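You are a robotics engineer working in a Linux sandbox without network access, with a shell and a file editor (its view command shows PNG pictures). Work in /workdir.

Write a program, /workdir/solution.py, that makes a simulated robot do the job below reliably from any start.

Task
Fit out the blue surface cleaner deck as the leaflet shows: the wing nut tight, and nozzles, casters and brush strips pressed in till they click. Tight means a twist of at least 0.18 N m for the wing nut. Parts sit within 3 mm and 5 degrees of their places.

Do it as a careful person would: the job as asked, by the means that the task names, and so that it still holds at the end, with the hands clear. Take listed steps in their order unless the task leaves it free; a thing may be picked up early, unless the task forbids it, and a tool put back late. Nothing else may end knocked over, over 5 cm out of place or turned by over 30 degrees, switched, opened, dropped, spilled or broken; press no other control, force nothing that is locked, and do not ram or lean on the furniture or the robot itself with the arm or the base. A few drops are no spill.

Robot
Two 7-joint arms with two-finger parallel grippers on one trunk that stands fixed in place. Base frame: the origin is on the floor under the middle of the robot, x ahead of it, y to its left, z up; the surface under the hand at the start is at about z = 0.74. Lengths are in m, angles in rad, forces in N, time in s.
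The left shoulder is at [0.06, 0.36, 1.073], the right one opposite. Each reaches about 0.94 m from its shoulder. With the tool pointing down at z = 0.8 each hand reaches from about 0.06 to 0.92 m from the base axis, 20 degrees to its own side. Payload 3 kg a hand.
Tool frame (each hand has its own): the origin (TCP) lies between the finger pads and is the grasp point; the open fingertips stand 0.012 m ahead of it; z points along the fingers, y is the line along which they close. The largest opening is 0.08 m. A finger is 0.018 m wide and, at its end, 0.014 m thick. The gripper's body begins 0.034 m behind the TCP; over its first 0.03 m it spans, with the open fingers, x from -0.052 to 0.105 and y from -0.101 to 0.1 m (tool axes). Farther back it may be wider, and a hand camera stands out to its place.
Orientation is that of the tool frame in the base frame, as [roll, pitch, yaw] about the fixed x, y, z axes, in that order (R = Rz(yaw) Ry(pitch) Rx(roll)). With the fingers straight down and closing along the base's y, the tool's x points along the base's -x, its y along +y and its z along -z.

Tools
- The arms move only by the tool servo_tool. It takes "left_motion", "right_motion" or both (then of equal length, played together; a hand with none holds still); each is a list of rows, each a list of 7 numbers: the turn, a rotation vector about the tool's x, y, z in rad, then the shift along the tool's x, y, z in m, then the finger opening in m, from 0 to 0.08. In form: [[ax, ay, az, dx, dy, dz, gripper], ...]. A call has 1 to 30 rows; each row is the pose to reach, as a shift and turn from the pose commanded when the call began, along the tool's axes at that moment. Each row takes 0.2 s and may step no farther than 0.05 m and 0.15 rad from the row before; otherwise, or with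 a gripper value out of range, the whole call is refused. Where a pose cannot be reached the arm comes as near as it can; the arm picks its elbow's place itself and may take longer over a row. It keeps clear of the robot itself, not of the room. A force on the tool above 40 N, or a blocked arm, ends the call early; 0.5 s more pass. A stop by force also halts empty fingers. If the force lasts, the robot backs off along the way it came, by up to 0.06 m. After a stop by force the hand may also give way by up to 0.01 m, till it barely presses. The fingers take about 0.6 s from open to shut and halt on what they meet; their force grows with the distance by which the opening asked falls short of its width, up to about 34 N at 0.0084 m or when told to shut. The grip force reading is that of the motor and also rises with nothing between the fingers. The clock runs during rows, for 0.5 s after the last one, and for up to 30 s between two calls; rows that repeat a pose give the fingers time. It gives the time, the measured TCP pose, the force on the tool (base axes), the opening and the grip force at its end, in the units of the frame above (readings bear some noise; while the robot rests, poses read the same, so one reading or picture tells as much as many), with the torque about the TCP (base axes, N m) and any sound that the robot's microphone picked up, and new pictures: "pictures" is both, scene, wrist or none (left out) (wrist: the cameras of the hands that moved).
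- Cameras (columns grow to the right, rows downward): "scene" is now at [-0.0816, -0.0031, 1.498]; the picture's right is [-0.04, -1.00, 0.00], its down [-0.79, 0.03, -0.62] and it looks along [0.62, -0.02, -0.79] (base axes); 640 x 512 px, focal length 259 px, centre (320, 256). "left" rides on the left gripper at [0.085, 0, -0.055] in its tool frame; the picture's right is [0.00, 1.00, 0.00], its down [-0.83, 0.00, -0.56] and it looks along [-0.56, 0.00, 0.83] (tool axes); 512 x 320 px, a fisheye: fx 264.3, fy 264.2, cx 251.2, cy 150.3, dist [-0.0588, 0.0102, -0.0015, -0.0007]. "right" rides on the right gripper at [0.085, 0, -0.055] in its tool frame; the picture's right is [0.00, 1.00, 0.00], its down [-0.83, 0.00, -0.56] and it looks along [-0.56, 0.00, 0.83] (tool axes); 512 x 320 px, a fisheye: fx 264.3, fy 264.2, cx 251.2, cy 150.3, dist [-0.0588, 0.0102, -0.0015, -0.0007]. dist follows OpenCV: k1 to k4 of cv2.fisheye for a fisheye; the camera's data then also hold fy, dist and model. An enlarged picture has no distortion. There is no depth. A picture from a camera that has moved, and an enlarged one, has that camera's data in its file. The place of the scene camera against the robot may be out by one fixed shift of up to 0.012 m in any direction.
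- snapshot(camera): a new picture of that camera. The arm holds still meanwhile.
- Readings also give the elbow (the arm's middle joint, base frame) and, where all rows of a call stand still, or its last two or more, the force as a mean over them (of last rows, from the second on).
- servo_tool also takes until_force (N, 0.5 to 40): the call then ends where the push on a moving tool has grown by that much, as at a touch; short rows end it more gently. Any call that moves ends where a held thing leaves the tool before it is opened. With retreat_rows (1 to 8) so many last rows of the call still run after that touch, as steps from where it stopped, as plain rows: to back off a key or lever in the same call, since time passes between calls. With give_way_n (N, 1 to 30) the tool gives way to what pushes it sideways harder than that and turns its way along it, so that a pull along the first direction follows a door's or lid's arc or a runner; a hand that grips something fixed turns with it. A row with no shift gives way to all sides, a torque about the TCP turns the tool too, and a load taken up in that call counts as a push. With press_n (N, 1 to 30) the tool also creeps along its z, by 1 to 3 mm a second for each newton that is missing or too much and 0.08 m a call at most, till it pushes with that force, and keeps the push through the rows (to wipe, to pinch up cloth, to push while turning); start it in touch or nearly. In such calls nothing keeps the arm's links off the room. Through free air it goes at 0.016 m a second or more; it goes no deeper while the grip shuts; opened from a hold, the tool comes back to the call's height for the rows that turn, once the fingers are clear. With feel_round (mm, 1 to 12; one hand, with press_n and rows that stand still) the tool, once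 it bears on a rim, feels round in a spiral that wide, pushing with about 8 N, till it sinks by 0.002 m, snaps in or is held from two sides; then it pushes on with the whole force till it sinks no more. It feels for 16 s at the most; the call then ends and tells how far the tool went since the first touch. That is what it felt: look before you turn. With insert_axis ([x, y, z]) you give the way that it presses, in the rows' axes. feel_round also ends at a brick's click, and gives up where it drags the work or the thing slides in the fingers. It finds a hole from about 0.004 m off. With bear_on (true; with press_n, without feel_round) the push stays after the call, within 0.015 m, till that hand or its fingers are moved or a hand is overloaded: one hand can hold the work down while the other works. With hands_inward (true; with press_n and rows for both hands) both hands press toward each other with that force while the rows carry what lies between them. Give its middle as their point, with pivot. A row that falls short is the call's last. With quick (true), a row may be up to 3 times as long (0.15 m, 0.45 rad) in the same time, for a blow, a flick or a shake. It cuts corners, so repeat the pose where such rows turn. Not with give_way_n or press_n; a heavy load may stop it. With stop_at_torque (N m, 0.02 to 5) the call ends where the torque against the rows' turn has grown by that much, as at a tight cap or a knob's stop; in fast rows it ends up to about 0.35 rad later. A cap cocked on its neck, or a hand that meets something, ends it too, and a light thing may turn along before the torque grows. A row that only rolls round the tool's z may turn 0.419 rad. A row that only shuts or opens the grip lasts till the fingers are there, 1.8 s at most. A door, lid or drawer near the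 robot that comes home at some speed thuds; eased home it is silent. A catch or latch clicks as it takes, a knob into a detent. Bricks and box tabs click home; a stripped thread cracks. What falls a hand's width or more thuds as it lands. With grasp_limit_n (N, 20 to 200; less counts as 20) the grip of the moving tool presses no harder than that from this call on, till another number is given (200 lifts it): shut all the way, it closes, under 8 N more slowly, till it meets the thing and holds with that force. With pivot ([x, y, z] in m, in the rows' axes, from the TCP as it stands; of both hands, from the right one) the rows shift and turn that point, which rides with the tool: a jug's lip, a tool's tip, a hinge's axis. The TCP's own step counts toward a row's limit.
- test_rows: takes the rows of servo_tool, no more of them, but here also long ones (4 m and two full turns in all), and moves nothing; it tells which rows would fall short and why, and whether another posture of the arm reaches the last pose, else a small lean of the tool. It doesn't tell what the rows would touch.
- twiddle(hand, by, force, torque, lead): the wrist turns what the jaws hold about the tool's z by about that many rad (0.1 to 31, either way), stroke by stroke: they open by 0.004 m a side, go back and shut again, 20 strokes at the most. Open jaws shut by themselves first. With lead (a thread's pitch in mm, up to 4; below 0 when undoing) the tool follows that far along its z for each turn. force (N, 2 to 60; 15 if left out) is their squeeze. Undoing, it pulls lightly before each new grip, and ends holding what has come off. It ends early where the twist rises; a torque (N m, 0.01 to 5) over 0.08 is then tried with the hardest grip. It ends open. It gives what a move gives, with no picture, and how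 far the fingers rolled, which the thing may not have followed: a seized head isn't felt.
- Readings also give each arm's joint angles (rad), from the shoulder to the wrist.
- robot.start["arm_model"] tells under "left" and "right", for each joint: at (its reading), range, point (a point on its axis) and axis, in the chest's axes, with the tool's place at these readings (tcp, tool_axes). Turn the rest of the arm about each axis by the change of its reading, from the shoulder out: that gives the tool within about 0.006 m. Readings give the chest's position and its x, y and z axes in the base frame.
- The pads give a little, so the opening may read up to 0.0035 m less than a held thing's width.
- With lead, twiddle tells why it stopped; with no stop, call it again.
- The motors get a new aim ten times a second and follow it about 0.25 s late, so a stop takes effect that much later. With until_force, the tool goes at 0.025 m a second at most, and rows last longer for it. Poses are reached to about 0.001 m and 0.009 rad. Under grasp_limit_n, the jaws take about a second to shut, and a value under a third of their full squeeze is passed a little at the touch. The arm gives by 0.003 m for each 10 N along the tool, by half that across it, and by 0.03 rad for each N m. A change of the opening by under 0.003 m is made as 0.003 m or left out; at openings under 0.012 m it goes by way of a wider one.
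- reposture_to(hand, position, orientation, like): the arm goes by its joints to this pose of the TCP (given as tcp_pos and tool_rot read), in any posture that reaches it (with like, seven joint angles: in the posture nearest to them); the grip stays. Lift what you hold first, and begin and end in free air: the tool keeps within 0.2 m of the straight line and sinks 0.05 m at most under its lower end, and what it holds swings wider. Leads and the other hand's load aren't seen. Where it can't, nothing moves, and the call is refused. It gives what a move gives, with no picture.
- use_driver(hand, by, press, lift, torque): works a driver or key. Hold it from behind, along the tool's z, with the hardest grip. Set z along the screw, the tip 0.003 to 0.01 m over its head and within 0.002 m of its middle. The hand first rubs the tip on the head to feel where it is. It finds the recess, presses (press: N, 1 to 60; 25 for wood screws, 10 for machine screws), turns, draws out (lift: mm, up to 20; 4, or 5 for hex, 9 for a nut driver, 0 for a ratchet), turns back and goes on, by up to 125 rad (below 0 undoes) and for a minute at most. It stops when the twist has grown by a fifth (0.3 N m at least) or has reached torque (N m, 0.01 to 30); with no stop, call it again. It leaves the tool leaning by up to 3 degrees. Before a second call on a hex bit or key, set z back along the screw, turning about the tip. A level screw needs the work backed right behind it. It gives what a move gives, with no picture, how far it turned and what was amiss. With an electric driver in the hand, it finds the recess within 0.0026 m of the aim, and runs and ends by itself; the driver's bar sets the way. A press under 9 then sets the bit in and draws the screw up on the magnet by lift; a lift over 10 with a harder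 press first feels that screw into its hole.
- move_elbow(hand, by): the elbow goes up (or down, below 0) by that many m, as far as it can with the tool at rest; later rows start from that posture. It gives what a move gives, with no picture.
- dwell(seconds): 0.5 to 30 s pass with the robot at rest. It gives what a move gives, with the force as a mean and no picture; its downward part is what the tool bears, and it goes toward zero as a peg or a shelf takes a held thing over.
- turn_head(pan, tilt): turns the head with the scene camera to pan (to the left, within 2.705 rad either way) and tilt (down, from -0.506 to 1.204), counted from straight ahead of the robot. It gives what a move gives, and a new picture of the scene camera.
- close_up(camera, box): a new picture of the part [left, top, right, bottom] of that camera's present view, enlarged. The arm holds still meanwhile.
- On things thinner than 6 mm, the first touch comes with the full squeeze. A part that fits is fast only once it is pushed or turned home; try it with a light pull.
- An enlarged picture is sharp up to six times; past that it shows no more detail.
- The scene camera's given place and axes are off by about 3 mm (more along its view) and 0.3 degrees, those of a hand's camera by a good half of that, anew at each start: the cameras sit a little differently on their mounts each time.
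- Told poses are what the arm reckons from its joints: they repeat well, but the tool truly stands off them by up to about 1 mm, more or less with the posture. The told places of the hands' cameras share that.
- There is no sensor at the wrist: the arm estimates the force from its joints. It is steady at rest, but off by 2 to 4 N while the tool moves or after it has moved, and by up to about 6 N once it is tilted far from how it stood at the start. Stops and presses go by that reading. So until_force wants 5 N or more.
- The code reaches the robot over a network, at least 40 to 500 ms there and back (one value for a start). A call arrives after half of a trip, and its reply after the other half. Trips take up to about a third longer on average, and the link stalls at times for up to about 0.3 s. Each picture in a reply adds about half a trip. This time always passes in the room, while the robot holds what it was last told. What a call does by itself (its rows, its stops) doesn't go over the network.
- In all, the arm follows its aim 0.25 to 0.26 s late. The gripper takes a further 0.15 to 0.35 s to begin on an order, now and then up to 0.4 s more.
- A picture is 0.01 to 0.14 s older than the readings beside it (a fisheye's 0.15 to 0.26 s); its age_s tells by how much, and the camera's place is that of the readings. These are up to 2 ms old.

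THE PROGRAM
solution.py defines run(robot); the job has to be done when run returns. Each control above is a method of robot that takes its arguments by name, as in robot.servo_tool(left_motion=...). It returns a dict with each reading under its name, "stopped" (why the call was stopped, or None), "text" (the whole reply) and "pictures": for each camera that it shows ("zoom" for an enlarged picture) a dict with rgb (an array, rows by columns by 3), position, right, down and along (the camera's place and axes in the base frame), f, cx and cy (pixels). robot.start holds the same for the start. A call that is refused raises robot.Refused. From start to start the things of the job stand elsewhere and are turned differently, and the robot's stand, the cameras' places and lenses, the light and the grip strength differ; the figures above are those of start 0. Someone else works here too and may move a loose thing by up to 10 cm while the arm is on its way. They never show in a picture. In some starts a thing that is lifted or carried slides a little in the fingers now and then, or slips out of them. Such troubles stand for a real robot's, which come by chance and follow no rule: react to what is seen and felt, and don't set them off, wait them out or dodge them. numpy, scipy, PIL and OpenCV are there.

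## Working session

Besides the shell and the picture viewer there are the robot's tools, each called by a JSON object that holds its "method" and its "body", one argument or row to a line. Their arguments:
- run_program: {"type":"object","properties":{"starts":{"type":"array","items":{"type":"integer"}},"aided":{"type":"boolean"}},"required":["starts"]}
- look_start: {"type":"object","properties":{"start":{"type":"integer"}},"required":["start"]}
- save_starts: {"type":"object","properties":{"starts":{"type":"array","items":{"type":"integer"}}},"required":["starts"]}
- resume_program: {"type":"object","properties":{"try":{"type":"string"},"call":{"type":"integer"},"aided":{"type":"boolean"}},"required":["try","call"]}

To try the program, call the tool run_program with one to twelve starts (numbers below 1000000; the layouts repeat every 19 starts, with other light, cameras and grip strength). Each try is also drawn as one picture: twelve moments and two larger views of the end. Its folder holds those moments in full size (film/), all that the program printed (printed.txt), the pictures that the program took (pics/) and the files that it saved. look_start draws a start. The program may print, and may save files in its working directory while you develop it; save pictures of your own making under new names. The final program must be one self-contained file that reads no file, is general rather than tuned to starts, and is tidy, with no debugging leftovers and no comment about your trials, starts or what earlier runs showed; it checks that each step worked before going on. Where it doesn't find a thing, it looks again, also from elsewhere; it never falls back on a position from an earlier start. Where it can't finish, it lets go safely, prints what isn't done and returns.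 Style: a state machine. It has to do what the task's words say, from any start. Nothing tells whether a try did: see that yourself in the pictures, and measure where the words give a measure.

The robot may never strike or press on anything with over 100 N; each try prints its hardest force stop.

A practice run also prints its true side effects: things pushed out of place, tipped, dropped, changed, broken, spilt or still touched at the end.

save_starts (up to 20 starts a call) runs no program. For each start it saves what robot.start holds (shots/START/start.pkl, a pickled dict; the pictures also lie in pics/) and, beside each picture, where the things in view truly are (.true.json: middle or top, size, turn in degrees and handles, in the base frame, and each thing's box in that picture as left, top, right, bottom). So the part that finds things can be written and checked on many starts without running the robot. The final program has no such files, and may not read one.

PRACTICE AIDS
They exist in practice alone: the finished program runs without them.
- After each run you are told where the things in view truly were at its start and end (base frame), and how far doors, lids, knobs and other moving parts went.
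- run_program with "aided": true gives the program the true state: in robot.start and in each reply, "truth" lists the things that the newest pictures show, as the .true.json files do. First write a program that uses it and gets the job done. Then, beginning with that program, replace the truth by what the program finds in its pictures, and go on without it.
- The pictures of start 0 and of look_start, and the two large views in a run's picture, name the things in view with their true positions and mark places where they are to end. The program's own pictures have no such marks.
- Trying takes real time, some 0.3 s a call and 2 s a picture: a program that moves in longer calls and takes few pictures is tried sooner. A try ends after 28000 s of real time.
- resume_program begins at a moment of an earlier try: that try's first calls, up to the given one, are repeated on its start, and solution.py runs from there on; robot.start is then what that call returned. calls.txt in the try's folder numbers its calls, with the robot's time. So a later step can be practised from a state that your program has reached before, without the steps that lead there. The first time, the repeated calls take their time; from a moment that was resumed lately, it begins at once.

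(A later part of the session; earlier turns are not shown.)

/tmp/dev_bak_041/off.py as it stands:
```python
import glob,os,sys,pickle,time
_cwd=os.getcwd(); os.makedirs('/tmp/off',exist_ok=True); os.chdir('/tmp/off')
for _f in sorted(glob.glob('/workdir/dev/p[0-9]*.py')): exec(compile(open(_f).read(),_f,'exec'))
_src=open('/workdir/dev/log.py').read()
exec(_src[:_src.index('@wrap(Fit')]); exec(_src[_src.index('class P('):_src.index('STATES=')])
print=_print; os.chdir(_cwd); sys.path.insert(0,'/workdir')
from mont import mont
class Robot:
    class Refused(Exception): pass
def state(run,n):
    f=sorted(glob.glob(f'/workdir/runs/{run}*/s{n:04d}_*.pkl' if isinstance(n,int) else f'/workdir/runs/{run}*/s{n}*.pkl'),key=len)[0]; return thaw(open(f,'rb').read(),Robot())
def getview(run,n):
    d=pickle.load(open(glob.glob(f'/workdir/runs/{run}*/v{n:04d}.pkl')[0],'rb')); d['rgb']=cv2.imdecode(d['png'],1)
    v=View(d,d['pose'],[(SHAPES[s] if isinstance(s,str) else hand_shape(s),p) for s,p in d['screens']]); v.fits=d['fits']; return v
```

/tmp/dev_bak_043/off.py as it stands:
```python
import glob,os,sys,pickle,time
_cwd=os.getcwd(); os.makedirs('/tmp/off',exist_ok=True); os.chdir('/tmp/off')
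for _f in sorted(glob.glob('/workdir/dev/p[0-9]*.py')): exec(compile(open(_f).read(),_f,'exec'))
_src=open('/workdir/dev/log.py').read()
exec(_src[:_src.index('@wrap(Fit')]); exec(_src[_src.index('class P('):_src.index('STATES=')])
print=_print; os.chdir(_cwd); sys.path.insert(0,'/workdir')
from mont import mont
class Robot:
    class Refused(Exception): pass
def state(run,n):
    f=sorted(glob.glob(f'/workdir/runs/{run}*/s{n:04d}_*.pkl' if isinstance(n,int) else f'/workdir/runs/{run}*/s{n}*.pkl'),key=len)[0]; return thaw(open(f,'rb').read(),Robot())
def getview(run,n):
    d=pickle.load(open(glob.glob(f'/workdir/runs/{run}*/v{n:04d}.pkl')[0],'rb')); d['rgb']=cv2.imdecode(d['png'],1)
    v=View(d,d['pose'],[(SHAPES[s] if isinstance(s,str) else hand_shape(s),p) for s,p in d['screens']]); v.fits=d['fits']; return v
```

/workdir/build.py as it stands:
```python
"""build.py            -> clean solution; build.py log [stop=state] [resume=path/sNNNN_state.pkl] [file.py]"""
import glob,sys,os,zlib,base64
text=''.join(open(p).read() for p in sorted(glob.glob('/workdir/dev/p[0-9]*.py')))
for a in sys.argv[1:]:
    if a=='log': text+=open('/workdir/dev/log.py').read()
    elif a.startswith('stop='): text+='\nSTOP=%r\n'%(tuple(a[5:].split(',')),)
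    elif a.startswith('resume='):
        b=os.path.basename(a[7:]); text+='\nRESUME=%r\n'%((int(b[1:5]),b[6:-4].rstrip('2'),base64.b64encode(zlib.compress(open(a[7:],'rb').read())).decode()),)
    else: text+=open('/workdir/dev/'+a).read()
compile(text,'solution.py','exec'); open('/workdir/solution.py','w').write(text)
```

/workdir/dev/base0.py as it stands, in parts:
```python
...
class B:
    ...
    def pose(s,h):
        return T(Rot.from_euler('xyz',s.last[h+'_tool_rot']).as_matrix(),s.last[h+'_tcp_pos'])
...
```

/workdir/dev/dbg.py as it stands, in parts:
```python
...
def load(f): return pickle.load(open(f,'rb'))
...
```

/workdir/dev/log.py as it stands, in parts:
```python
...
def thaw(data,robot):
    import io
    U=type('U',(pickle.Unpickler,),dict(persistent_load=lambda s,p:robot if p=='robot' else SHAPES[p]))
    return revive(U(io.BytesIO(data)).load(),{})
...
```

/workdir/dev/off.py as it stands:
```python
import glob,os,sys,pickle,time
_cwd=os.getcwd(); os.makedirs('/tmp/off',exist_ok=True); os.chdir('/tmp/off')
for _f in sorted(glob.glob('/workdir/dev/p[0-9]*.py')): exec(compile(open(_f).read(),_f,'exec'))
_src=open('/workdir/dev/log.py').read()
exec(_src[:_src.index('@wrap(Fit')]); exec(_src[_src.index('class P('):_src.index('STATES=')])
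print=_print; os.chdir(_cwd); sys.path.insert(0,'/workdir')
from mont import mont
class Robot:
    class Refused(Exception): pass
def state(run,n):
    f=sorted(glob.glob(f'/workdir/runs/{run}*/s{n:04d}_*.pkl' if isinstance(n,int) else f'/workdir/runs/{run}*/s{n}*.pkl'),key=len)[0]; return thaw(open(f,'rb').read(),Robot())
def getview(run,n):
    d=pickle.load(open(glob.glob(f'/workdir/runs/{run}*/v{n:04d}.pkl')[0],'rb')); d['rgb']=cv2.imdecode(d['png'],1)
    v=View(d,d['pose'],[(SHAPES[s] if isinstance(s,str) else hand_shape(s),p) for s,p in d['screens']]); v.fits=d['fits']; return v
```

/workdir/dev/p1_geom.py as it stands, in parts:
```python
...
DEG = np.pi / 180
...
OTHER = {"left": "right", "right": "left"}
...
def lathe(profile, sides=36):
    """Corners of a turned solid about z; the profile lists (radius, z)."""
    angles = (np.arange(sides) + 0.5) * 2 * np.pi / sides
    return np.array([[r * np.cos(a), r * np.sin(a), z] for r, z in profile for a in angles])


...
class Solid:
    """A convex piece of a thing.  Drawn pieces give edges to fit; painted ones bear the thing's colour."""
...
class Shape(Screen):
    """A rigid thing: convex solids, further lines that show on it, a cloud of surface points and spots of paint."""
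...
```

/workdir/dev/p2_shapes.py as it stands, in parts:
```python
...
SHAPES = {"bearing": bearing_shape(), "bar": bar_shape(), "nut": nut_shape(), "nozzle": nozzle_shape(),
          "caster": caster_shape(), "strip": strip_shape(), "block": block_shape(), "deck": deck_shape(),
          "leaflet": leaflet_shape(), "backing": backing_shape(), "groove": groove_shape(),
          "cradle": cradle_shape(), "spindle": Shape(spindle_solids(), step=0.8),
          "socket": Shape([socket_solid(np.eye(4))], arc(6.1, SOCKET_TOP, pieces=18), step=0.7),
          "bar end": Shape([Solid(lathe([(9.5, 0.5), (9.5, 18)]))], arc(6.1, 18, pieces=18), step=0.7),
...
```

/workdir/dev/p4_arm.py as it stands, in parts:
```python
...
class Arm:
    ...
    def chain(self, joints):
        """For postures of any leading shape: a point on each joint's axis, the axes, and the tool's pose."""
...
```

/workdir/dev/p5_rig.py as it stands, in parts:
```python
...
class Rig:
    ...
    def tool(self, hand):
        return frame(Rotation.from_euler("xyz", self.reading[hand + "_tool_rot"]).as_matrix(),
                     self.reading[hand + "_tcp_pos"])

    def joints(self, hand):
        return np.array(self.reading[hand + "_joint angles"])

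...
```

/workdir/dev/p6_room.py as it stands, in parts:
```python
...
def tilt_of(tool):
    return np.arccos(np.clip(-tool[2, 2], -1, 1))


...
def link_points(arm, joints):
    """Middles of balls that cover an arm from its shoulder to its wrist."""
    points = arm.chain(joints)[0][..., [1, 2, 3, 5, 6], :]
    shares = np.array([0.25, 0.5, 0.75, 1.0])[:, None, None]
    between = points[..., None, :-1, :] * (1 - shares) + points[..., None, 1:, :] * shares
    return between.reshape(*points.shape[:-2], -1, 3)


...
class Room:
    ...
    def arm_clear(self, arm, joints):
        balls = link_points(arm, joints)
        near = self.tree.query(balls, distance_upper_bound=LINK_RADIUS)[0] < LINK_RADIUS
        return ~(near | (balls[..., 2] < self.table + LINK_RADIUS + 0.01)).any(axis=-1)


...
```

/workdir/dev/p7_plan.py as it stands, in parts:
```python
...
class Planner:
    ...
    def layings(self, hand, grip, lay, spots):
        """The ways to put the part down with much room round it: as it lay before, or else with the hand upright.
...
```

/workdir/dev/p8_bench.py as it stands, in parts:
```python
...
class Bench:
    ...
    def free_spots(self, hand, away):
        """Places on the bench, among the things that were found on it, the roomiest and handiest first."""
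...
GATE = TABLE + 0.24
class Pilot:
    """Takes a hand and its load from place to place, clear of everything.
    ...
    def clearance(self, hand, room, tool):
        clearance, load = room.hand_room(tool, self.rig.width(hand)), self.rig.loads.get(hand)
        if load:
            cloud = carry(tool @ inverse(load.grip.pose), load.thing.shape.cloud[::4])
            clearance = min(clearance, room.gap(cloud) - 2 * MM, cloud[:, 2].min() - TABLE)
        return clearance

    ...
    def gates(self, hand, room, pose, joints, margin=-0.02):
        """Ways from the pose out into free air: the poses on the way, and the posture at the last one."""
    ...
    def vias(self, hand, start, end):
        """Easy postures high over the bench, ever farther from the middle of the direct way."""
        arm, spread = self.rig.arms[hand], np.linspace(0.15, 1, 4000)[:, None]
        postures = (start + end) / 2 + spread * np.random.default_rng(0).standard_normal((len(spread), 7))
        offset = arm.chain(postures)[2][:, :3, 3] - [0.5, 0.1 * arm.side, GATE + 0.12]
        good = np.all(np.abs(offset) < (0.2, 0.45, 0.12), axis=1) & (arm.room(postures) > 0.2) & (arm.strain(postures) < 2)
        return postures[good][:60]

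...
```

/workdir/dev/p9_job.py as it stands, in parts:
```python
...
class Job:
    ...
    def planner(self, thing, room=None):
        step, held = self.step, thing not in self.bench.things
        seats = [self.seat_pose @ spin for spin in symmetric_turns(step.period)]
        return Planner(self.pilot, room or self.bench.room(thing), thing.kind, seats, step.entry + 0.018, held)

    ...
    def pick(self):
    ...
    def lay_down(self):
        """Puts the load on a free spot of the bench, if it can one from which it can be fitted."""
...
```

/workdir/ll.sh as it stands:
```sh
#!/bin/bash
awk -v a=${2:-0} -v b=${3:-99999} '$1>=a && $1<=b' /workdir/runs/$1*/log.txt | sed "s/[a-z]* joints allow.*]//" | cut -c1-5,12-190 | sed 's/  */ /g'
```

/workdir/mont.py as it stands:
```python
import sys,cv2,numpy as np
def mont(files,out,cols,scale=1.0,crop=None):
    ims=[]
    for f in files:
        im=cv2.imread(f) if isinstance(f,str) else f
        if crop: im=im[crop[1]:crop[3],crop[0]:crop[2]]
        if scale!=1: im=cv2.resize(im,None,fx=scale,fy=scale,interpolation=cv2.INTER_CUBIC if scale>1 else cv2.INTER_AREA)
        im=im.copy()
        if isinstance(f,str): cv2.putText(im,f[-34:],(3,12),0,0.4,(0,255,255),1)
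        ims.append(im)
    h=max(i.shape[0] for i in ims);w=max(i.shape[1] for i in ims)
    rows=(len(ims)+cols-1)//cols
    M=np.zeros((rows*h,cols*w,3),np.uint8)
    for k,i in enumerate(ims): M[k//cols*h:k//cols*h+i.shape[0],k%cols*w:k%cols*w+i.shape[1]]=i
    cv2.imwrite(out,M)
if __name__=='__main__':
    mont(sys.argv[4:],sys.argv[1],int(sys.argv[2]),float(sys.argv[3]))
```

```bash
cd /workdir; cat > /tmp/a.py <<'E'
exec(open('/workdir/dev/off.py').read())
SHAPES['clutter']=Shape([Solid(lathe([(25, 0), (25, 70)]))], step=8, spacing=4)
np.set_printoptions(precision=2,suppress=True,linewidth=170)
class Done(Exception): pass
def go(self,hand,pose,joints):
    rig, arm = self.rig, self.rig.arms[hand]
    room, here, now = self.room(hand), rig.tool(hand), rig.joints(hand)
    outs = list(self.gates(hand, room, here, now)); outs2=list(self.gates(hand, room, here, now, -0.6))
    ins = list(self.gates(hand, room, pose, joints)); ins2=list(self.gates(hand, room, pose, joints,-0.6))
    print(' ',hand,'here',here[:3,3],'tilt',int(tilt_of(here)/DEG),'to',pose[:3,3],int(tilt_of(pose)/DEG),'outs',len(outs),len(outs2),'ins',len(ins),len(ins2),'clr',round(self.clearance(hand,room,here),4),round(self.clearance(hand,room,pose),4))
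    print('  now',now,'room',arm.room(now[None]),'goal',joints,arm.room(joints[None]))
    G.update(locals()); raise Done
G={}
Pilot.go=go
for run,n in (('045_start16',372),('049_start19',51),('049_start23',220),('049_start26',616)):
    fs=sorted(glob.glob(f'/workdir/runs/{run}/s{n:04d}_*.pkl')); print(run,[os.path.basename(f) for f in fs][:4])
    f=[f for f in fs if f.endswith(('pick.pkl','lay_down.pkl'))]
    if not f: 
        f=[g for g in sorted(glob.glob(f'/workdir/runs/{run}/s*_pick.pkl')) if int(os.path.basename(g)[1:5])<=n][-1:]; print(f)
    j=thaw(open(f[0],'rb').read(),Robot())
    j.pilot.park=lambda h:None
    try: j.pick() if 'pick' in f[0] else j.lay_down()
    except Done: pass
E
python /tmp/a.py
```

```text
045_start16 ['s0372_choose.pkl', 's0372_choose2.pkl', 's0372_make_room.pkl', 's0372_make_room2.pkl']
  right here [ 0.62 -0.07  0.86] tilt 0 to [ 0.45 -0.28  0.81] 27 outs 16 16 ins 0 13 clr 0.0229 0.0173
  now [ 0.49  0.52 -0.01  1.93  0.01  0.69 -1.1 ] room [0.84] goal [-1.05  0.44  1.02  2.64 -2.29  0.36 -1.13] [0.4]
049_start19 ['s0051_choose.pkl', 's0051_pick.pkl', 's0051_recover.pkl']
  left here [0.3  0.68 1.08] tilt 0 to [ 0.32 -0.12  0.81] 29 outs 16 16 ins 16 16 clr 0.022 0.0231
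  now [-0.92 -0.46 -0.01  2.52 -0.01  1.08 -0.92] room [0.52] goal [ 0.42  0.69  0.81  2.1  -1.3   1.05 -0.67] [0.94]
049_start23 ['s0220_give_up.pkl', 's0220_lay_down.pkl', 's0220_lay_down2.pkl', 's0220_lay_down22.pkl']
  right here [ 0.69 -0.45  0.81] tilt 14 to [ 0.64 -0.44  0.81] 14 outs 16 16 ins 13 13 clr 0.028 0.0148
  now [-0.36  0.76  0.28  1.62 -0.26  1.05 -3.11] room [0.53] goal [-0.31  0.54  0.15  2.11  0.37  0.44 -1.56] [0.59]
049_start26 ['s0616_choose.pkl', 's0616_make_room.pkl', 's0616_pick.pkl', 's0616_recover.pkl']
  right here [ 0.3  -0.68  1.08] tilt 0 to [0.26 0.17 0.81] 44 outs 16 16 ins 16 16 clr 0.022 0.0485
  now [-0.92 -0.46 -0.01  2.52 -0.01  1.08 -0.92] room [0.52] goal [ 0.28  0.88  1.07  2.25 -2.02  1.21 -0.85] [0.79]
```

```bash
cd /workdir; cat > /tmp/a.py <<'E'
exec(open('/workdir/dev/off.py').read())
SHAPES['clutter']=Shape([Solid(lathe([(25, 0), (25, 70)]))], step=8, spacing=4)
np.set_printoptions(precision=2,suppress=True,linewidth=170)
class Done(Exception): pass
def why(self,hand,room,start,end):
    arm, other = self.rig.arms[hand], OTHER[hand]
    postures = np.linspace(start, end, int(np.abs(end - start).max() / 0.07) + 3)
    tools = arm.chain(postures)[2]
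    apart = cKDTree(link_points(self.rig.arms[other], self.rig.joints(other))).query(link_points(arm, postures))[0]
    return 'zmin %.2f apart %.3f (%.3f) armclear %d clr %.3f'%(tools[:, 2, 3].min()-GATE, apart.min(), apart[[0,-1]].min(), room.arm_clear(arm, postures[1:-1]).all(), min(self.clearance(hand, room, tool) for tool in tools))
def go(self,hand,pose,joints):
    rig, arm = self.rig, self.rig.arms[hand]
    room, here, now = self.room(hand), rig.tool(hand), rig.joints(hand)
    outs = list(self.gates(hand, room, here, now)) or list(self.gates(hand, room, here, now, -0.6))
    ins = list(self.gates(hand, room, pose, joints))
    print(' ',hand,'here',here[:3,3],'tilt',int(tilt_of(here)/DEG),'to',pose[:3,3],int(tilt_of(pose)/DEG),'outs',len(outs),'ins',len(ins),'clr',round(self.clearance(hand,room,here),4),round(self.clearance(hand,room,pose),4))
    print('  now',now,'room',arm.room(now[None]),'goal',joints,arm.room(joints[None]), 'other',rig.tool(OTHER[hand])[:3,3])
    for a in range(min(len(outs),3)): print('   ',outs[a][1],ins[0][1],why(self,hand,room,outs[a][1],ins[0][1]))
    if outs: print('   vias',len(self.vias(hand,outs[0][1],ins[0][1])))
    raise Done
Pilot.go=go
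for run,n in (('049_start19',51),('049_start23',220),('049_start26',616)):
    fs=sorted(glob.glob(f'/workdir/runs/{run}/s{n:04d}_*.pkl')); print(run)
    f=[f for f in fs if f.endswith(('pick.pkl','lay_down.pkl'))]
    j=thaw(open(f[0],'rb').read(),Robot())
    try: j.pick() if 'pick' in f[0] else j.lay_down()
    except Done: pass
E
python /tmp/a.py; ./ll.sh 049_start19 44 60 | cut -c1-140;  ./ll.sh 049_start26 610 622 | cut -c1-140
```

```text
049_start19
  left here [0.3  0.68 1.08] tilt 0 to [ 0.32 -0.12  0.81] 29 outs 16 ins 16 clr 0.022 0.0231
  now [-0.92 -0.46 -0.01  2.52 -0.01  1.08 -0.92] room [0.52] goal [ 0.42  0.69  0.81  2.1  -1.3   1.05 -0.67] [0.94] other [ 0.3  -0.68  1.08]
    [-0.91 -0.46 -0.01  2.52 -0.01  1.08 -0.92] [ 0.18  0.3   1.09  2.14 -0.9   1.11 -0.99] zmin -0.01 apart 0.253 (0.253) armclear 1 clr 0.022
    [-0.92 -0.67 -0.01  2.67 -0.01  1.14 -0.92] [ 0.18  0.3   1.09  2.14 -0.9   1.11 -0.99] zmin -0.00 apart 0.253 (0.253) armclear 1 clr 0.022
    [-0.92 -0.95 -0.01  2.83 -0.01  1.26 -0.92] [ 0.18  0.3   1.09  2.14 -0.9   1.11 -0.99] zmin -0.00 apart 0.253 (0.253) armclear 1 clr 0.022
   vias 60
049_start23
  right here [ 0.69 -0.45  0.81] tilt 14 to [ 0.64 -0.44  0.81] 14 outs 16 ins 13 clr 0.028 0.0148
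  now [-0.36  0.76  0.28  1.62 -0.26  1.05 -3.11] room [0.53] goal [-0.31  0.54  0.15  2.11  0.37  0.44 -1.56] [0.59] other [0.3  0.68 1.08]
    [-0.39  0.52  0.33  1.56 -0.19  1.34 -3.16] [-0.3   0.19  0.12  2.1   0.3   0.79 -1.44] zmin -0.00 apart 0.633 (0.633) armclear 1 clr 0.022
    [-0.45  0.33  0.35  1.85 -0.15  1.24 -3.17] [-0.3   0.19  0.12  2.1   0.3   0.79 -1.44] zmin -0.00 apart 0.633 (0.633) armclear 1 clr 0.022
    [-0.49  0.13  0.37  2.12 -0.08  1.15 -3.21] [-0.3   0.19  0.12  2.1   0.3   0.79 -1.44] zmin -0.00 apart 0.631 (0.631) armclear 1 clr 0.022
   vias 60
049_start26
  right here [ 0.3  -0.68  1.08] tilt 0 to [0.26 0.17 0.81] 44 outs 16 ins 16 clr 0.022 0.0485
  now [-0.92 -0.46 -0.01  2.52 -0.01  1.08 -0.92] room [0.52] goal [ 0.28  0.88  1.07  2.25 -2.02  1.21 -0.85] [0.79] other [0.3  0.68 1.08]
    [-0.92 -0.46 -0.01  2.52 -0.01  1.08 -0.92] [-0.06  0.61  1.5   2.31 -1.66  1.16 -1.1 ] zmin -0.07 apart 0.230 (0.230) armclear 1 clr 0.022
    [-0.92 -0.67 -0.01  2.67 -0.01  1.14 -0.92] [-0.06  0.61  1.5   2.31 -1.66  1.16 -1.1 ] zmin -0.07 apart 0.230 (0.230) armclear 1 clr 0.022
    [-0.92 -0.95 -0.01  2.83 -0.01  1.26 -0.92] [-0.06  0.61  1.5   2.31 -1.66  1.16 -1.1 ] zmin -0.06 apart 0.230 (0.230) armclear 1 clr 0.022
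   vias 60
 44 + strip [0.512 0.183 0.758] yaw 87 z [0. 0. 1.]
 45 + bearing [ 0.349 -0.114 0.744] yaw 6 z [-0. 0. 1.]
 45 view 42 strip 0.97/0.97/0.86 leaflet 0.28/1.00/0.16 [0.524 0.368 0.758]
 45 view 43 strip 0.85/0.85/1.00 [0.524 0.368 0.758]
 45 view 44 strip 0.94/0.94/1.00 [0.512 0.182 0.758]
 45 view 45 bearing 0.77/0.77/1.00 caster 0.18/0.26/0.68 [ 0.349 -0.114 0.745]
 45 == survey
 46 repos l dt 10.7 [0.5445, 0.2549, 1.0654] F [-0.5, -0.5, 0.2] Tz -0.06 w 0.0799 j7 -1.353 
 47 servo l dt 2.0 [0.5445, 0.2569, 1.0653] F [0.3, -1.3, -0.1] Tz -0.02 w 0.0799 j7 -1.356 
 47 aim [0.05 0.36 0. ] left
 49 + strip [0.51 0.237 0.758] yaw 89 z [-0. 0. 1.]
 49 view 48 strip 0.96/0.96/1.00 leaflet 0.50/0.95/0.26 [0.508 0.236 0.758]
 49 view 49 strip 0.92/0.92/1.00 [0.51 0.237 0.758]
 49 == survey
 49 == next_step
 49 == choose
 49 == pick bearing right tilt 30 cost 1.6 at [0.349, -0.114, 0.756] spot [0.0, 0.0, 5.0] w 32 
 50 repos l dt 24.8 [0.2995, 0.6806, 1.0798] F [-0.7, -2.9, -1.0] Tz -0.04 w 0.0799 j7 -0.922 
 51 servo l dt 1.2 [0.3008, 0.6789, 1.0796] F [-1.6, -0.7, -1.3] Tz -0.03 w 0.0799 j7 -0.918 
 51 ## pick: the right arm finds no clear way
 51 == recover
 51 == choose
 51 == pick bearing left tilt 30 cost 3.2 at [0.349, -0.114, 0.756] spot [0.0, 0.0, 5.0] w 32 
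 52 repos l dt 22.0 [0.322, -0.1242, 0.9801] F [-0.9, -0.6, -1.7] Tz 0.05 w 0.0799 j7 -1.005 
 53 servo l dt 2.8 [0.3206, -0.1257, 0.8084] F [-1.6, 0.2, -0.2] Tz -0.08 w 0.0799 j7 -0.672 
 54 view 54 bearing 0.78/0.78/1.00 [ 0.35 -0.113 0.745]
 55 servo l dt 2.3 [0.3395, -0.1164, 0.7751] F [0.3, -0.4, 0.1] Tz 0.09 w 0.0481 j7 -0.648 
 56 servo l {'until_force': 10} dt 2.1 [0.35, -0.1134, 0.7567] F [-1.7, -1.4, -1.0] Tz 0.04 w 0.0481 j7 -0.639 
 57 servo l dt 1.9 [0.35, -0.1131, 0.7562] F [-1.2, -1.1, -1.7] Tz 0.01 w 0.0303 j7 -0.639 
 57 - bearing [ 0.35 -0.113 0.745]
 58 servo l dt 2.0 [0.3334, -0.12, 0.8112] F [-1.6, -1.2, -0.2] Tz 0.07 w 0.0303 j7 -0.693 
 58 == route
 58 == seat bearing left tilt 30 cost 2.1 at [0.515, -0.07, 0.808] spot [0.0, 0.0, 5.0] w 32 
 59 servo l dt 3.0 [0.3333, -0.1198, 0.9805] F [-3.4, -0.7, -2.6] Tz -0.11 w 0.0303 j7 -1.021 
 60 repos l dt 2.1 [0.4349, -0.0871, 0.9761] F [-1.3, -1.8, -1.3] Tz -0.1 w 0.0303 j7 -0.175 
 610 servo r dt 1.4 [0.4402, -0.1449, 0.8745] F [0.0, 1.9, 1.2] Tz 0.14 w 0.0175 j7 0.684 
 611 servo r dt 1.2 [0.4409, -0.1456, 0.881] F [0.2, 1.6, 1.2] Tz 0.23 w 0.0175 j7 0.681 
 612 view 612 
 612 == tick_off
 612 ## strip fitted
 612 == next_step
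 612 == choose
 612 == make_room
 612 == pick strip left tilt 45 cost 5.2 at [0.322, 0.194, 0.78] spot [119.0, 48.0, 29.0] w 8 aside
 613 servo r dt 10.6 [0.4409, -0.146, 0.9806] F [-0.5, 1.2, 0.3] Tz 0.11 w 0.0175 j7 0.675 
 614 repos r dt 2.1 [0.4737, -0.4476, 1.0311] F [1.5, 1.7, 1.1] Tz 0.12 w 0.0175 j7 -0.126 
 615 repos r dt 2.1 [0.2999, -0.68, 1.0802] F [1.0, 2.4, 1.2] Tz 0.1 w 0.0175 j7 -0.92 
 616 servo r dt 1.0 [0.2998, -0.68, 1.0804] F [0.9, 2.4, 1.1] Tz 0.11 w 0.0175 j7 -0.92 
 616 ## pick: the left arm finds no clear way
 616 == recover
 616 == choose
 616 == make_room
 616 == pick strip right tilt 45 cost 6.2 at [0.298, 0.188, 0.771] spot [107.0, 70.0, 20.0] w 8 aside
 617 servo r dt 10.5 [0.2638, -0.6323, 1.0804] F [1.1, 1.9, 0.2] Tz 0.2 w 0.0175 j7 -0.915 
 618 repos r dt 2.1 [0.4803, -0.367, 0.9522] F [0.7, 0.7, 1.0] Tz 0.27 w 0.0175 j7 -1.012 
 619 repos r dt 2.2 [0.2584, 0.1726, 0.9802] F [-2.4, 2.3, -1.0] Tz -0.34 w 0.0175 j7 -1.105 
 620 servo r dt 1.8 [0.2584, 0.1715, 0.8131] F [-2.1, 3.0, -0.5] Tz -0.28 w 0.0175 j7 -0.838 
 621 servo r dt 1.6 [0.2585, 0.1715, 0.8132] F [-2.1, 3.0, -0.6] Tz -0.27 w 0.08 j7 -0.838 
 622 view 622 strip 0.86/0.86/1.00 [0.368 0.175 0.758]
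```

```bash
cd /workdir; python - <<'E'
s=open('/tmp/a.py').read()
s=s[:s.index("for run,n in")]
s+='''
for run,n,m in (('049_start19',49,51),('049_start26',612,616)):
    j=state(run,f'{n:04d}_pick'); k=state(run,f'{m:04d}_recover'); print(run)
    try: k.pilot.go(j.visit.hand,j.visit.hover,j.visit.joints)
    except Done: pass
j=state('049_start23','0220_lay_down'); hand=j.hand; load=j.rig.loads[hand]
for v in itertools.islice(j.planner(load.thing).layings(hand,load.grip,j.lay,j.bench.free_spots(hand,j.lay[:3,3])[:16]),1):
    try: j.pilot.go(hand,v.hover,v.joints)
    except Done: pass
'''
open('/tmp/a.py','w').write(s)
E
python /tmp/a.py; sed -n 1,116p dev/p4_arm.py
```

```text
049_start19
  right here [ 0.3  -0.68  1.08] tilt 0 to [ 0.32 -0.12  0.81] 29 outs 16 ins 0 clr 0.022 0.0231
  now [-0.91 -0.46 -0.01  2.52 -0.01  1.09 -0.92] room [0.52] goal [-0.4   0.24  0.99  2.77 -2.36  0.4  -0.66] [0.27] other [0.3  0.68 1.08]


# ---------------------------------------------------------------- an arm's joints

def spins(axis, angles):
    skew = np.cross(np.eye(3), axis)
    angles = np.asarray(angles)[..., None, None]
    return np.eye(3) + np.sin(angles) * skew + (1 - np.cos(angles)) * (skew @ skew)


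def spun(rots, vectors):
    return (rots @ vectors[..., None])[..., 0]


def angle_about(axis, a, b):
    """The turn about the axis that brings a nearest to b."""
    return np.arctan2(np.cross(a, b) @ axis, np.sum(a * b, axis=-1) - (a @ axis) * (b @ axis))


def two_turns(outer, inner, a, b):
    """Both pairs of angles, along a new first axis, that take a to b about two axes at right angles."""
    along_outer, along_inner = b @ outer, a @ inner
    rest = np.sum(b * b, axis=-1) - along_outer ** 2 - along_inner ** 2
    rest = np.sqrt(np.where(rest > 0, rest, np.nan))
    between = (along_outer[..., None] * outer + along_inner[..., None] * inner
               + np.stack([rest, -rest])[..., None] * np.cross(outer, inner))
    return angle_about(outer, between, b), angle_about(inner, a, between)


class Arm:
    """Kinematics of one arm, in the base frame."""

    def __init__(self, start, hand):
        model = start["arm_model"][hand]
        chest = frame(np.transpose(start["chest axes"]), start["chest position"])
        self.zero, self.range = np.array(model["at"]), np.array(model["range"])
        self.points, self.axes = carry(chest, model["point"]), unit(np.array(model["axis"]) @ chest[:3, :3].T)
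        self.tool = chest @ frame(Rotation.from_matrix(np.transpose(model["tool_axes"])).as_matrix(), model["tcp"])
        self.shoulder, self.elbow, self.wrist = self.points[[1, 3, 5]]
        self.points[6] += self.axes[6] * ((self.wrist - self.points[6]) @ self.axes[6])
        self.side = np.sign(self.shoulder[1])

    def motion(self, joint, change):
        pose = np.zeros(np.shape(change) + (4, 4))
        pose[..., :3, :3] = spins(self.axes[joint], change)
        pose[..., :3, 3] = self.points[joint] - pose[..., :3, :3] @ self.points[joint]
        pose[..., 3, 3] = 1
        return pose

    def chain(self, joints):
        """For postures of any leading shape: a point on each joint's axis, the axes, and the tool's pose."""
        pose, points, axes = np.eye(4), [], []
        for k in range(7):
            pose = pose @ self.motion(k, joints[..., k] - self.zero[k])
            points.append(pose[..., :3, :3] @ self.points[k] + pose[..., :3, 3])
            axes.append(pose[..., :3, :3] @ self.axes[k])
        return np.stack(points, axis=-2), np.stack(axes, axis=-2), pose @ self.tool

    def room(self, joints):
        """The least distance of any joint from its stop; a stretched elbow and a wrist bent back count as stops."""
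        room = np.minimum(joints - self.range[:, 0], self.range[:, 1] - joints).min(axis=-1)
        return np.min([room, joints[..., 3] - 0.55, joints[..., 5] + 0.15], axis=0)

    def postures(self, pose, margin=0.12, count=96):
        """All postures that reach the pose, one family for each of count angles of the last joint."""
        last = np.linspace(*self.range[6], count) - self.zero[6]
        rest = pose @ inverse(self.tool) @ self.motion(6, -last)
        span = norm(rest[:, :3, :3] @ self.wrist + rest[:, :3, 3] - self.shoulder)
        upper, fore = self.shoulder - self.elbow, self.wrist - self.elbow
        cosine = (upper @ upper + fore @ fore - span ** 2) / (2 * norm(upper) * norm(fore))
        near = np.abs(cosine) < 1
        last, rest = last[near], rest[near]
        bend = angle_about(self.axes[3], fore, upper) % (2 * np.pi) - np.arccos(cosine[near])
        from_elbow = spun(spins(self.axes[3], -bend), upper) - fore
        from_hand = spun(inverse(rest), np.append(self.shoulder, 1))[:, :3] - self.wrist
        roll, tilt = two_turns(self.axes[4], self.axes[5], from_hand, from_elbow)
        lower = spins(self.axes[3], bend) @ spins(self.axes[4], roll) @ spins(self.axes[5], tilt)
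        ball = rest[:, :3, :3] @ np.swapaxes(lower, -1, -2)
        aim = ball @ self.axes[2]
        pan, lift = two_turns(self.axes[0], self.axes[1], np.broadcast_to(self.axes[2], aim.shape), aim)
        left = np.swapaxes(spins(self.axes[0], pan) @ spins(self.axes[1], lift), -1, -2) @ ball
        twist = angle_about(self.axes[2], self.axes[1], left @ self.axes[1])
        joints = np.stack(np.broadcast_arrays(pan, lift, twist, bend, roll, tilt, last), axis=-1).reshape(-1, 7)
        joints = joints[np.isfinite(joints).all(axis=1)] + self.zero
        middle = self.range.mean(axis=1)
        joints = (joints - middle + np.pi) % (2 * np.pi) - np.pi + middle
        return joints[self.room(joints) > margin]

    def roll_room(self, joints):
        """How far the last joint can turn the tool on, clockwise as the hand sees it."""
        return self.range[6, 1] - joints[6] if self.axes[6] @ self.tool[:3, 2] > 0 else joints[6] - self.range[6, 0]

    def strain(self, joints):
        """How awkward postures are: near the stops, the elbow low or toward the other arm, the wrist near the trunk."""
        points = self.chain(joints)[0]
        elbow, wrist = points[..., 3, :] - self.shoulder, points[..., 6, :2]
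        crowding = (60 * np.maximum(0.3 - norm(wrist - self.shoulder[:2] * [1, -1]), 0)
                    + 40 * np.maximum(0.2 - norm(wrist - self.shoulder[:2]), 0)
                    + 10 * np.maximum(-0.25 - self.side * wrist[..., 1], 0))
        room = np.minimum(joints - self.range[:, 0], self.range[:, 1] - joints)
        return (np.sum(np.maximum(0.6 - room, 0) ** 2, axis=-1) * 4 + np.maximum(0.9 - joints[..., 3], 0) ** 2 * 8
                + np.maximum(0.4 - joints[..., 5], 0) ** 2 * 4
                + 0.1 * (joints[..., 2] ** 2 + joints[..., 4] ** 2) + 6 * np.maximum(0.1 - elbow[..., 2], 0)
                + 4 * np.maximum(-0.15 - self.side * elbow[..., 1], 0) + crowding)

    def track(self, joints, pose, margin=0.12):
        """The postures that small joint changes lead to from these, and whether they reach the pose."""
        for _ in range(6):
            points, axes, tool = self.chain(joints)
            miss = np.concatenate([pose[:3, 3] - tool[:, :3, 3], 0.3 * rotvec_of(pose @ inverse(tool))], axis=1)
            if np.all(norm(miss) < 0.5 * MM):
                break
            rates = np.concatenate([np.cross(axes, tool[:, None, :3, 3] - points), 0.3 * axes], axis=2)
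            damped = np.swapaxes(rates, 1, 2) @ rates + 1e-4 * np.eye(6)
            joints = joints + np.clip((rates @ np.linalg.solve(damped, miss[..., None]))[..., 0], -0.4, 0.4)
        return joints, (norm(miss) < 2 * MM) & (self.room(joints) > margin)Traceback (most recent call last):
  File "/tmp/a.py", line 25, in <module>
    try: k.pilot.go(j.visit.hand,j.visit.hover,j.visit.joints)
         ~~~~~~~~~~^^^^^^^^^^^^^^^^^^^^^^^^^^^^^^^^^^^^^^^^^^^
  File "/tmp/a.py", line 18, in go
    for a in range(min(len(outs),3)): print('   ',outs[a][1],ins[0][1],why(self,hand,room,outs[a][1],ins[0][1]))
                                                             ~~~^^^
IndexError: list index out of range
```

```bash
cd /workdir; grep -n "clutter" dev/log.py; python build.py log; python -c "import ast;ast.parse(open('solution.py').read())"
```

```text
(no output)
```

{"method": "run_program", "body": {
  "starts": [38,40,42,43,44,20]
}}

```text
start 38: the program ran to its end; ended at 1801 s after 657 calls; force stops 0; side effects: none; picture: runs/050_start38/film.png
truly, at the start (base frame, m): ball bearing middle [0.351, -0.113, 0.744], turned 126.0 degrees; spray bar middle [0.569, -0.439, 0.749], turned 0.0 degrees; wing nut middle [0.401, -0.32, 0.747], turned -104.0 degrees; cleaner nozzle middle [0.668, -0.521, 0.75], turned 29.0 degrees; cleaner nozzle middle [0.345, -0.249, 0.75], turned 151.0 degrees; stem caster middle [0.699, -0.168, 0.753], turned 82.0 degrees; stem caster middle [0.401, -0.412, 0.753], turned -102.0 degrees; stem caster middle [0.564, -0.251, 0.753], turned -111.0 degrees; stem caster middle [0.536, -0.506, 0.753], turned -33.0 degrees; brush strip middle [0.415, 0.113, 0.758], turned -3.0 degrees; brush strip middle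 [0.514, 0.182, 0.758], turned -3.0 degrees; brush strip middle [0.51, 0.238, 0.758], turned 0.0 degrees; brush strip middle [0.526, 0.368, 0.758], turned -3.0 degrees; parts block middle [0.545, -0.325, 0.751], turned -90.0 degrees; cleaner deck middle [0.515, -0.07, 0.79], turned -90.0 degrees
truly, at the end (base frame, m): ball bearing middle [0.515, -0.07, 0.796], turned -44.0 degrees; spray bar middle [0.515, -0.07, 0.81], turned 90.0 degrees; wing nut middle [0.515, -0.07, 0.827], turned 42.0 degrees; cleaner nozzle middle [0.515, 0.022, 0.82], turned 31.0 degrees; cleaner nozzle middle [0.515, -0.162, 0.82], turned -135.0 degrees; stem caster middle [0.397, -0.192, 0.82], turned -90.0 degrees; stem caster middle [0.632, 0.043, 0.82], turned -90.0 degrees; stem caster middle [0.397, 0.042, 0.82], turned -90.0 degrees; stem caster middle [0.632, -0.192, 0.82], turned -90.0 degrees; brush strip middle [0.404, -0.07, 0.827], turned 90.0 degrees; brush strip middle [0.625, -0.07, 0.827], turned -90.0 degrees; brush strip middle [0.515, 0.04, 0.827], turned 0.0 degrees; brush strip middle [0.515, -0.181, 0.827], turned 180.0 degrees; pressure knob middle [0.54, 0.63, 0.825], turned -90.0 degrees; scrap tray middle [0.51, 0.83, 0.753], turned -90.0 degrees; new piston middle [0.48, 0.465, 0.772], turned -90.0 degrees
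bearing fitted
bar fitted
nut fitted
nozzle fitted
nozzle fitted
caster fitted
caster fitted
caster fitted
caster fitted
strip fitted
seat: the strip did not go home
seat: the strip has slid in the fingers
seat: the strip has slid in the fingers
seat: the strip did not go home
strip fitted
strip fitted
strip fitted
all parts are fitted

start 40: the program ran to its end; ended at 1825 s after 662 calls; force stops 1, the hardest at 41 N; side effects: none; picture: runs/050_start40/film.png
truly, at the start (base frame, m): ball bearing middle [0.383, -0.469, 0.744], turned -155.0 degrees; spray bar middle [0.606, -0.514, 0.749], turned -3.0 degrees; wing nut middle [0.455, -0.545, 0.747], turned -137.0 degrees; cleaner nozzle middle [0.341, -0.197, 0.75], turned -36.0 degrees; cleaner nozzle middle [0.606, -0.57, 0.75], turned 116.0 degrees; stem caster middle [0.54, -0.286, 0.753], turned 82.0 degrees; stem caster middle [0.696, -0.258, 0.753], turned 163.0 degrees; stem caster middle [0.34, -0.332, 0.753], turned -123.0 degrees; stem caster middle [0.7, -0.351, 0.753], turned -60.0 degrees; brush strip middle [0.442, 0.067, 0.758], turned 8.0 degrees; brush strip middle [0.51, 0.138, 0.758], turned 0.0 degrees; brush strip middle [0.534, 0.214, 0.758], turned -1.0 degrees; brush strip middle [0.46, 0.295, 0.758], turned -165.0 degrees; cleaner deck middle [0.515, -0.12, 0.79], turned -90.0 degrees; parts block middle [0.545, -0.375, 0.751], turned -90.0 degrees; new piston middle [0.48, 0.415, 0.772], turned -90.0 degrees
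truly, at the end (base frame, m): ball bearing middle [0.516, -0.12, 0.796], turned -138.0 degrees; spray bar middle [0.516, -0.12, 0.81], turned 90.0 degrees; wing nut middle [0.516, -0.12, 0.827], turned 21.0 degrees; cleaner nozzle middle [0.516, -0.028, 0.82], turned -56.0 degrees; cleaner nozzle middle [0.516, -0.212, 0.82], turned 30.0 degrees; stem caster middle [0.398, -0.242, 0.82], turned -90.0 degrees; stem caster middle [0.633, -0.242, 0.82], turned -90.0 degrees; stem caster middle [0.398, -0.007, 0.82], turned -90.0 degrees; stem caster middle [0.633, -0.007, 0.82], turned -90.0 degrees; brush strip middle [0.405, -0.12, 0.827], turned 90.0 degrees; brush strip middle [0.626, -0.12, 0.827], turned -91.0 degrees; brush strip middle [0.516, -0.009, 0.827], turned -1.0 degrees; brush strip middle [0.516, -0.231, 0.827], turned -179.0 degrees; pressure knob middle [0.54, 0.58, 0.825], turned -90.0 degrees; scrap tray middle [0.51, 0.78, 0.753], turned -90.0 degrees
bearing fitted
bar fitted
nut fitted
nozzle fitted
pick: the right arm finds no clear way
pick: the right arm finds no clear way
nozzle fitted
caster fitted
caster fitted
caster fitted
pick: the right arm finds no clear way
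caster fitted
strip fitted
strip fitted
seat: the strip did not go home
seat: the strip has slid in the fingers
seat: the strip has slid in the fingers
strip fitted
strip fitted
all parts are fitted

start 42: the program ran to its end; ended at 2417 s after 783 calls; force stops 0; side effects: none; picture: runs/050_start42/film.png
truly, at the start (base frame, m): ball bearing middle [0.555, -0.495, 0.744], turned 97.0 degrees; spray bar middle [0.73, -0.445, 0.749], turned 0.0 degrees; wing nut middle [0.583, -0.399, 0.747], turned 152.0 degrees; cleaner nozzle middle [0.525, -0.338, 0.75], turned -58.0 degrees; cleaner nozzle middle [0.518, -0.152, 0.75], turned -149.0 degrees; stem caster middle [0.922, -0.308, 0.753], turned 8.0 degrees; stem caster middle [0.539, -0.271, 0.753], turned 172.0 degrees; stem caster middle [0.712, -0.514, 0.753], turned 48.0 degrees; stem caster middle [0.736, -0.415, 0.753], turned -140.0 degrees; brush strip middle [0.661, 0.117, 0.758], turned -7.0 degrees; brush strip middle [0.71, 0.188, 0.758], turned 0.0 degrees; brush strip middle [0.667, 0.263, 0.758], turned 10.0 degrees; brush strip middle [0.753, 0.378, 0.758], turned -12.0 degrees; parts block middle [0.74, -0.325, 0.751], turned -101.0 degrees; cleaner deck middle [0.715, -0.07, 0.79], turned -90.0 degrees
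truly, at the end (base frame, m): ball bearing middle [0.715, -0.071, 0.796], turned 171.0 degrees; spray bar middle [0.715, -0.071, 0.81], turned -90.0 degrees; wing nut middle [0.715, -0.071, 0.827], turned 135.0 degrees; cleaner nozzle middle [0.715, 0.021, 0.82], turned -151.0 degrees; cleaner nozzle middle [0.715, -0.163, 0.82], turned 150.0 degrees; stem caster middle [0.598, 0.042, 0.82], turned -90.0 degrees; stem caster middle [0.832, -0.193, 0.82], turned -90.0 degrees; stem caster middle [0.832, 0.042, 0.82], turned -90.0 degrees; stem caster middle [0.598, -0.193, 0.82], turned -90.0 degrees; brush strip middle [0.604, -0.071, 0.827], turned 90.0 degrees; brush strip middle [0.715, 0.04, 0.827], turned 0.0 degrees; brush strip middle [0.715, -0.181, 0.827], turned 180.0 degrees; brush strip middle [0.826, -0.071, 0.827], turned -90.0 degrees; ceramic plunger middle [0.285, -0.99, 0.76], turned -180.0 degrees; ceramic plunger middle [0.343, -0.99, 0.76], turned -180.0 degrees
bearing fitted
bar fitted
nut fitted
nozzle fitted
nozzle fitted
hand_over: the caster has slid in the fingers
caster fitted
caster fitted
caster fitted
caster fitted
seat: the strip has slid in the fingers
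seat: the strip did not go home
strip fitted
strip fitted
strip fitted
strip fitted
all parts are fitted

start 43: the program ran to its end; ended at 1897 s after 623 calls; force stops 1, the hardest at 40 N; side effects: none; picture: runs/050_start43/film.png
truly, at the start (base frame, m): ball bearing middle [0.407, -0.548, 0.744], turned -68.0 degrees; spray bar middle [0.53, -0.495, 0.749], turned 0.0 degrees; wing nut middle [0.333, -0.282, 0.747], turned -13.0 degrees; cleaner nozzle middle [0.58, -0.456, 0.75], turned -47.0 degrees; cleaner nozzle middle [0.683, -0.524, 0.75], turned 132.0 degrees; stem caster middle [0.73, -0.363, 0.753], turned 75.0 degrees; stem caster middle [0.488, -0.559, 0.753], turned -25.0 degrees; stem caster middle [0.7, -0.442, 0.753], turned 104.0 degrees; stem caster middle [0.491, -0.293, 0.753], turned 91.0 degrees; brush strip middle [0.539, 0.058, 0.758], turned 1.0 degrees; brush strip middle [0.498, 0.125, 0.758], turned 2.0 degrees; brush strip middle [0.51, 0.188, 0.758], turned 0.0 degrees; brush strip middle [0.588, 0.28, 0.758], turned 178.0 degrees; cleaner deck middle [0.515, -0.12, 0.79], turned -90.0 degrees; parts block middle [0.545, -0.375, 0.751], turned -90.0 degrees; leaflet middle [0.796, -0.069, 0.873], turned -88.0 degrees
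truly, at the end (base frame, m): ball bearing middle [0.515, -0.12, 0.796], turned 107.0 degrees; spray bar middle [0.515, -0.12, 0.81], turned 90.0 degrees; wing nut middle [0.515, -0.12, 0.827], turned 34.0 degrees; cleaner nozzle middle [0.515, -0.028, 0.82], turned 16.0 degrees; cleaner nozzle middle [0.515, -0.212, 0.82], turned -15.0 degrees; stem caster middle [0.632, -0.007, 0.82], turned -90.0 degrees; stem caster middle [0.633, -0.242, 0.82], turned -90.0 degrees; stem caster middle [0.397, -0.008, 0.82], turned -90.0 degrees; stem caster middle [0.398, -0.243, 0.82], turned -90.0 degrees; brush strip middle [0.404, -0.12, 0.827], turned 91.0 degrees; brush strip middle [0.515, -0.01, 0.827], turned -1.0 degrees; brush strip middle [0.515, -0.231, 0.827], turned -179.0 degrees; brush strip middle [0.626, -0.12, 0.827], turned -90.0 degrees; pressure knob middle [0.54, 0.58, 0.825], turned -90.0 degrees; scrap tray middle [0.51, 0.78, 0.753], turned -90.0 degrees
pick: the fingers did not get hold of the bearing
bearing fitted
bar fitted
nut fitted
nozzle fitted
nozzle fitted
caster fitted
caster fitted
caster fitted
caster fitted
strip fitted
strip fitted
strip fitted
strip fitted
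all parts are fitted

start 44: the program ran to its end; ended at 2230 s after 746 calls; force stops 0; side effects: none; picture: runs/050_start44/film.png
truly, at the start (base frame, m): ball bearing middle [0.477, -0.12, 0.744], turned -83.0 degrees; spray bar middle [0.623, -0.471, 0.749], turned 62.0 degrees; wing nut middle [0.516, -0.215, 0.747], turned 177.0 degrees; cleaner nozzle middle [0.851, -0.247, 0.75], turned 119.0 degrees; cleaner nozzle middle [0.519, -0.364, 0.75], turned -137.0 degrees; stem caster middle [0.547, -0.307, 0.753], turned -81.0 degrees; stem caster middle [0.522, -0.434, 0.753], turned -11.0 degrees; stem caster middle [0.662, -0.354, 0.753], turned 85.0 degrees; stem caster middle [0.69, -0.197, 0.753], turned -123.0 degrees; brush strip middle [0.714, 0.161, 0.758], turned 2.0 degrees; brush strip middle [0.677, 0.232, 0.758], turned 3.0 degrees; brush strip middle [0.636, 0.31, 0.758], turned -1.0 degrees; brush strip middle [0.702, 0.407, 0.758], turned -168.0 degrees; new piston middle [0.63, 0.515, 0.772], turned -90.0 degrees; cleaner deck middle [0.665, -0.02, 0.79], turned -90.0 degrees; parts block middle [0.695, -0.275, 0.751], turned -90.0 degrees
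truly, at the end (base frame, m): ball bearing middle [0.665, -0.02, 0.796], turned -66.0 degrees; spray bar middle [0.665, -0.021, 0.81], turned 90.0 degrees; wing nut middle [0.665, -0.02, 0.827], turned 61.0 degrees; cleaner nozzle middle [0.664, -0.113, 0.82], turned 150.0 degrees; cleaner nozzle middle [0.665, 0.071, 0.82], turned 167.0 degrees; stem caster middle [0.782, -0.143, 0.82], turned -89.0 degrees; stem caster middle [0.782, 0.092, 0.82], turned -90.0 degrees; stem caster middle [0.547, -0.143, 0.82], turned -89.0 degrees; stem caster middle [0.547, 0.092, 0.82], turned -89.0 degrees; brush strip middle [0.554, -0.02, 0.827], turned 90.0 degrees; brush strip middle [0.665, -0.131, 0.827], turned -180.0 degrees; brush strip middle [0.665, 0.09, 0.827], turned 1.0 degrees; brush strip middle [0.775, -0.021, 0.827], turned -90.0 degrees; ceramic plunger middle [0.293, -0.94, 0.76], turned -180.0 degrees; ceramic plunger middle [0.351, -0.94, 0.76], turned -180.0 degrees; ceramic plunger middle [0.235, -0.94, 0.76], turned -180.0 degrees
pick: the bearing lies otherwise than it seemed
bearing fitted
bar fitted
hand_over: the nut has slipped out of the left hand
nut fitted
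nozzle fitted
nozzle fitted
caster fitted
caster fitted
caster fitted
caster fitted
seat: the strip has slid in the fingers
seat: the strip did not go home
strip fitted
strip fitted
strip fitted
seat: the strip has slipped out of the left hand
seat: the strip has slid in the fingers
seat: the strip has slid in the fingers
strip fitted
all parts are fitted

start 20: the program did not end by itself; ended at 57 s after 36 calls; force stops 0; side effects: none; picture: runs/050_start20/film.png
truly, at the start (base frame, m): ball bearing middle [0.356, -0.334, 0.744], turned -69.0 degrees; spray bar middle [0.552, -0.438, 0.749], turned -160.0 degrees; wing nut middle [0.324, -0.455, 0.747], turned 77.0 degrees; cleaner nozzle middle [0.415, -0.423, 0.75], turned -177.0 degrees; cleaner nozzle middle [0.291, -0.288, 0.75], turned -30.0 degrees; stem caster middle [0.671, -0.199, 0.753], turned -35.0 degrees; stem caster middle [0.732, -0.295, 0.753], turned 112.0 degrees; stem caster middle [0.382, -0.189, 0.753], turned 91.0 degrees; stem caster middle [0.27, -0.182, 0.753], turned 23.0 degrees; brush strip middle [0.398, 0.415, 0.758], turned 1.0 degrees; brush strip middle [0.469, 0.21, 0.758], turned 176.0 degrees; brush strip middle [0.46, 0.288, 0.758], turned 0.0 degrees; brush strip middle [0.46, 0.338, 0.758], turned 0.0 degrees; leaflet middle [0.749, 0.08, 0.873], turned -99.0 degrees; parts block middle [0.495, -0.275, 0.751], turned -90.0 degrees; cleaner deck middle [0.465, -0.02, 0.79], turned -90.0 degrees
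truly, at the end (base frame, m): ball bearing middle [0.356, -0.334, 0.744], turned -69.0 degrees; spray bar middle [0.552, -0.438, 0.749], turned -160.0 degrees; wing nut middle [0.324, -0.455, 0.747], turned 77.0 degrees; cleaner nozzle middle [0.415, -0.423, 0.75], turned -177.0 degrees; cleaner nozzle middle [0.291, -0.288, 0.75], turned -30.0 degrees; stem caster middle [0.671, -0.199, 0.753], turned -35.0 degrees; stem caster middle [0.732, -0.295, 0.753], turned 112.0 degrees; stem caster middle [0.382, -0.189, 0.753], turned 91.0 degrees; stem caster middle [0.27, -0.182, 0.753], turned 23.0 degrees; brush strip middle [0.398, 0.415, 0.758], turned 1.0 degrees; brush strip middle [0.469, 0.21, 0.758], turned 176.0 degrees; brush strip middle [0.46, 0.288, 0.758], turned 0.0 degrees; brush strip middle [0.46, 0.338, 0.758], turned 0.0 degrees; pressure knob middle [0.49, 0.68, 0.825], turned -90.0 degrees; parts block middle [0.495, -0.275, 0.751], turned -90.0 degrees; new piston middle [0.43, 0.515, 0.772], turned -90.0 degrees
```

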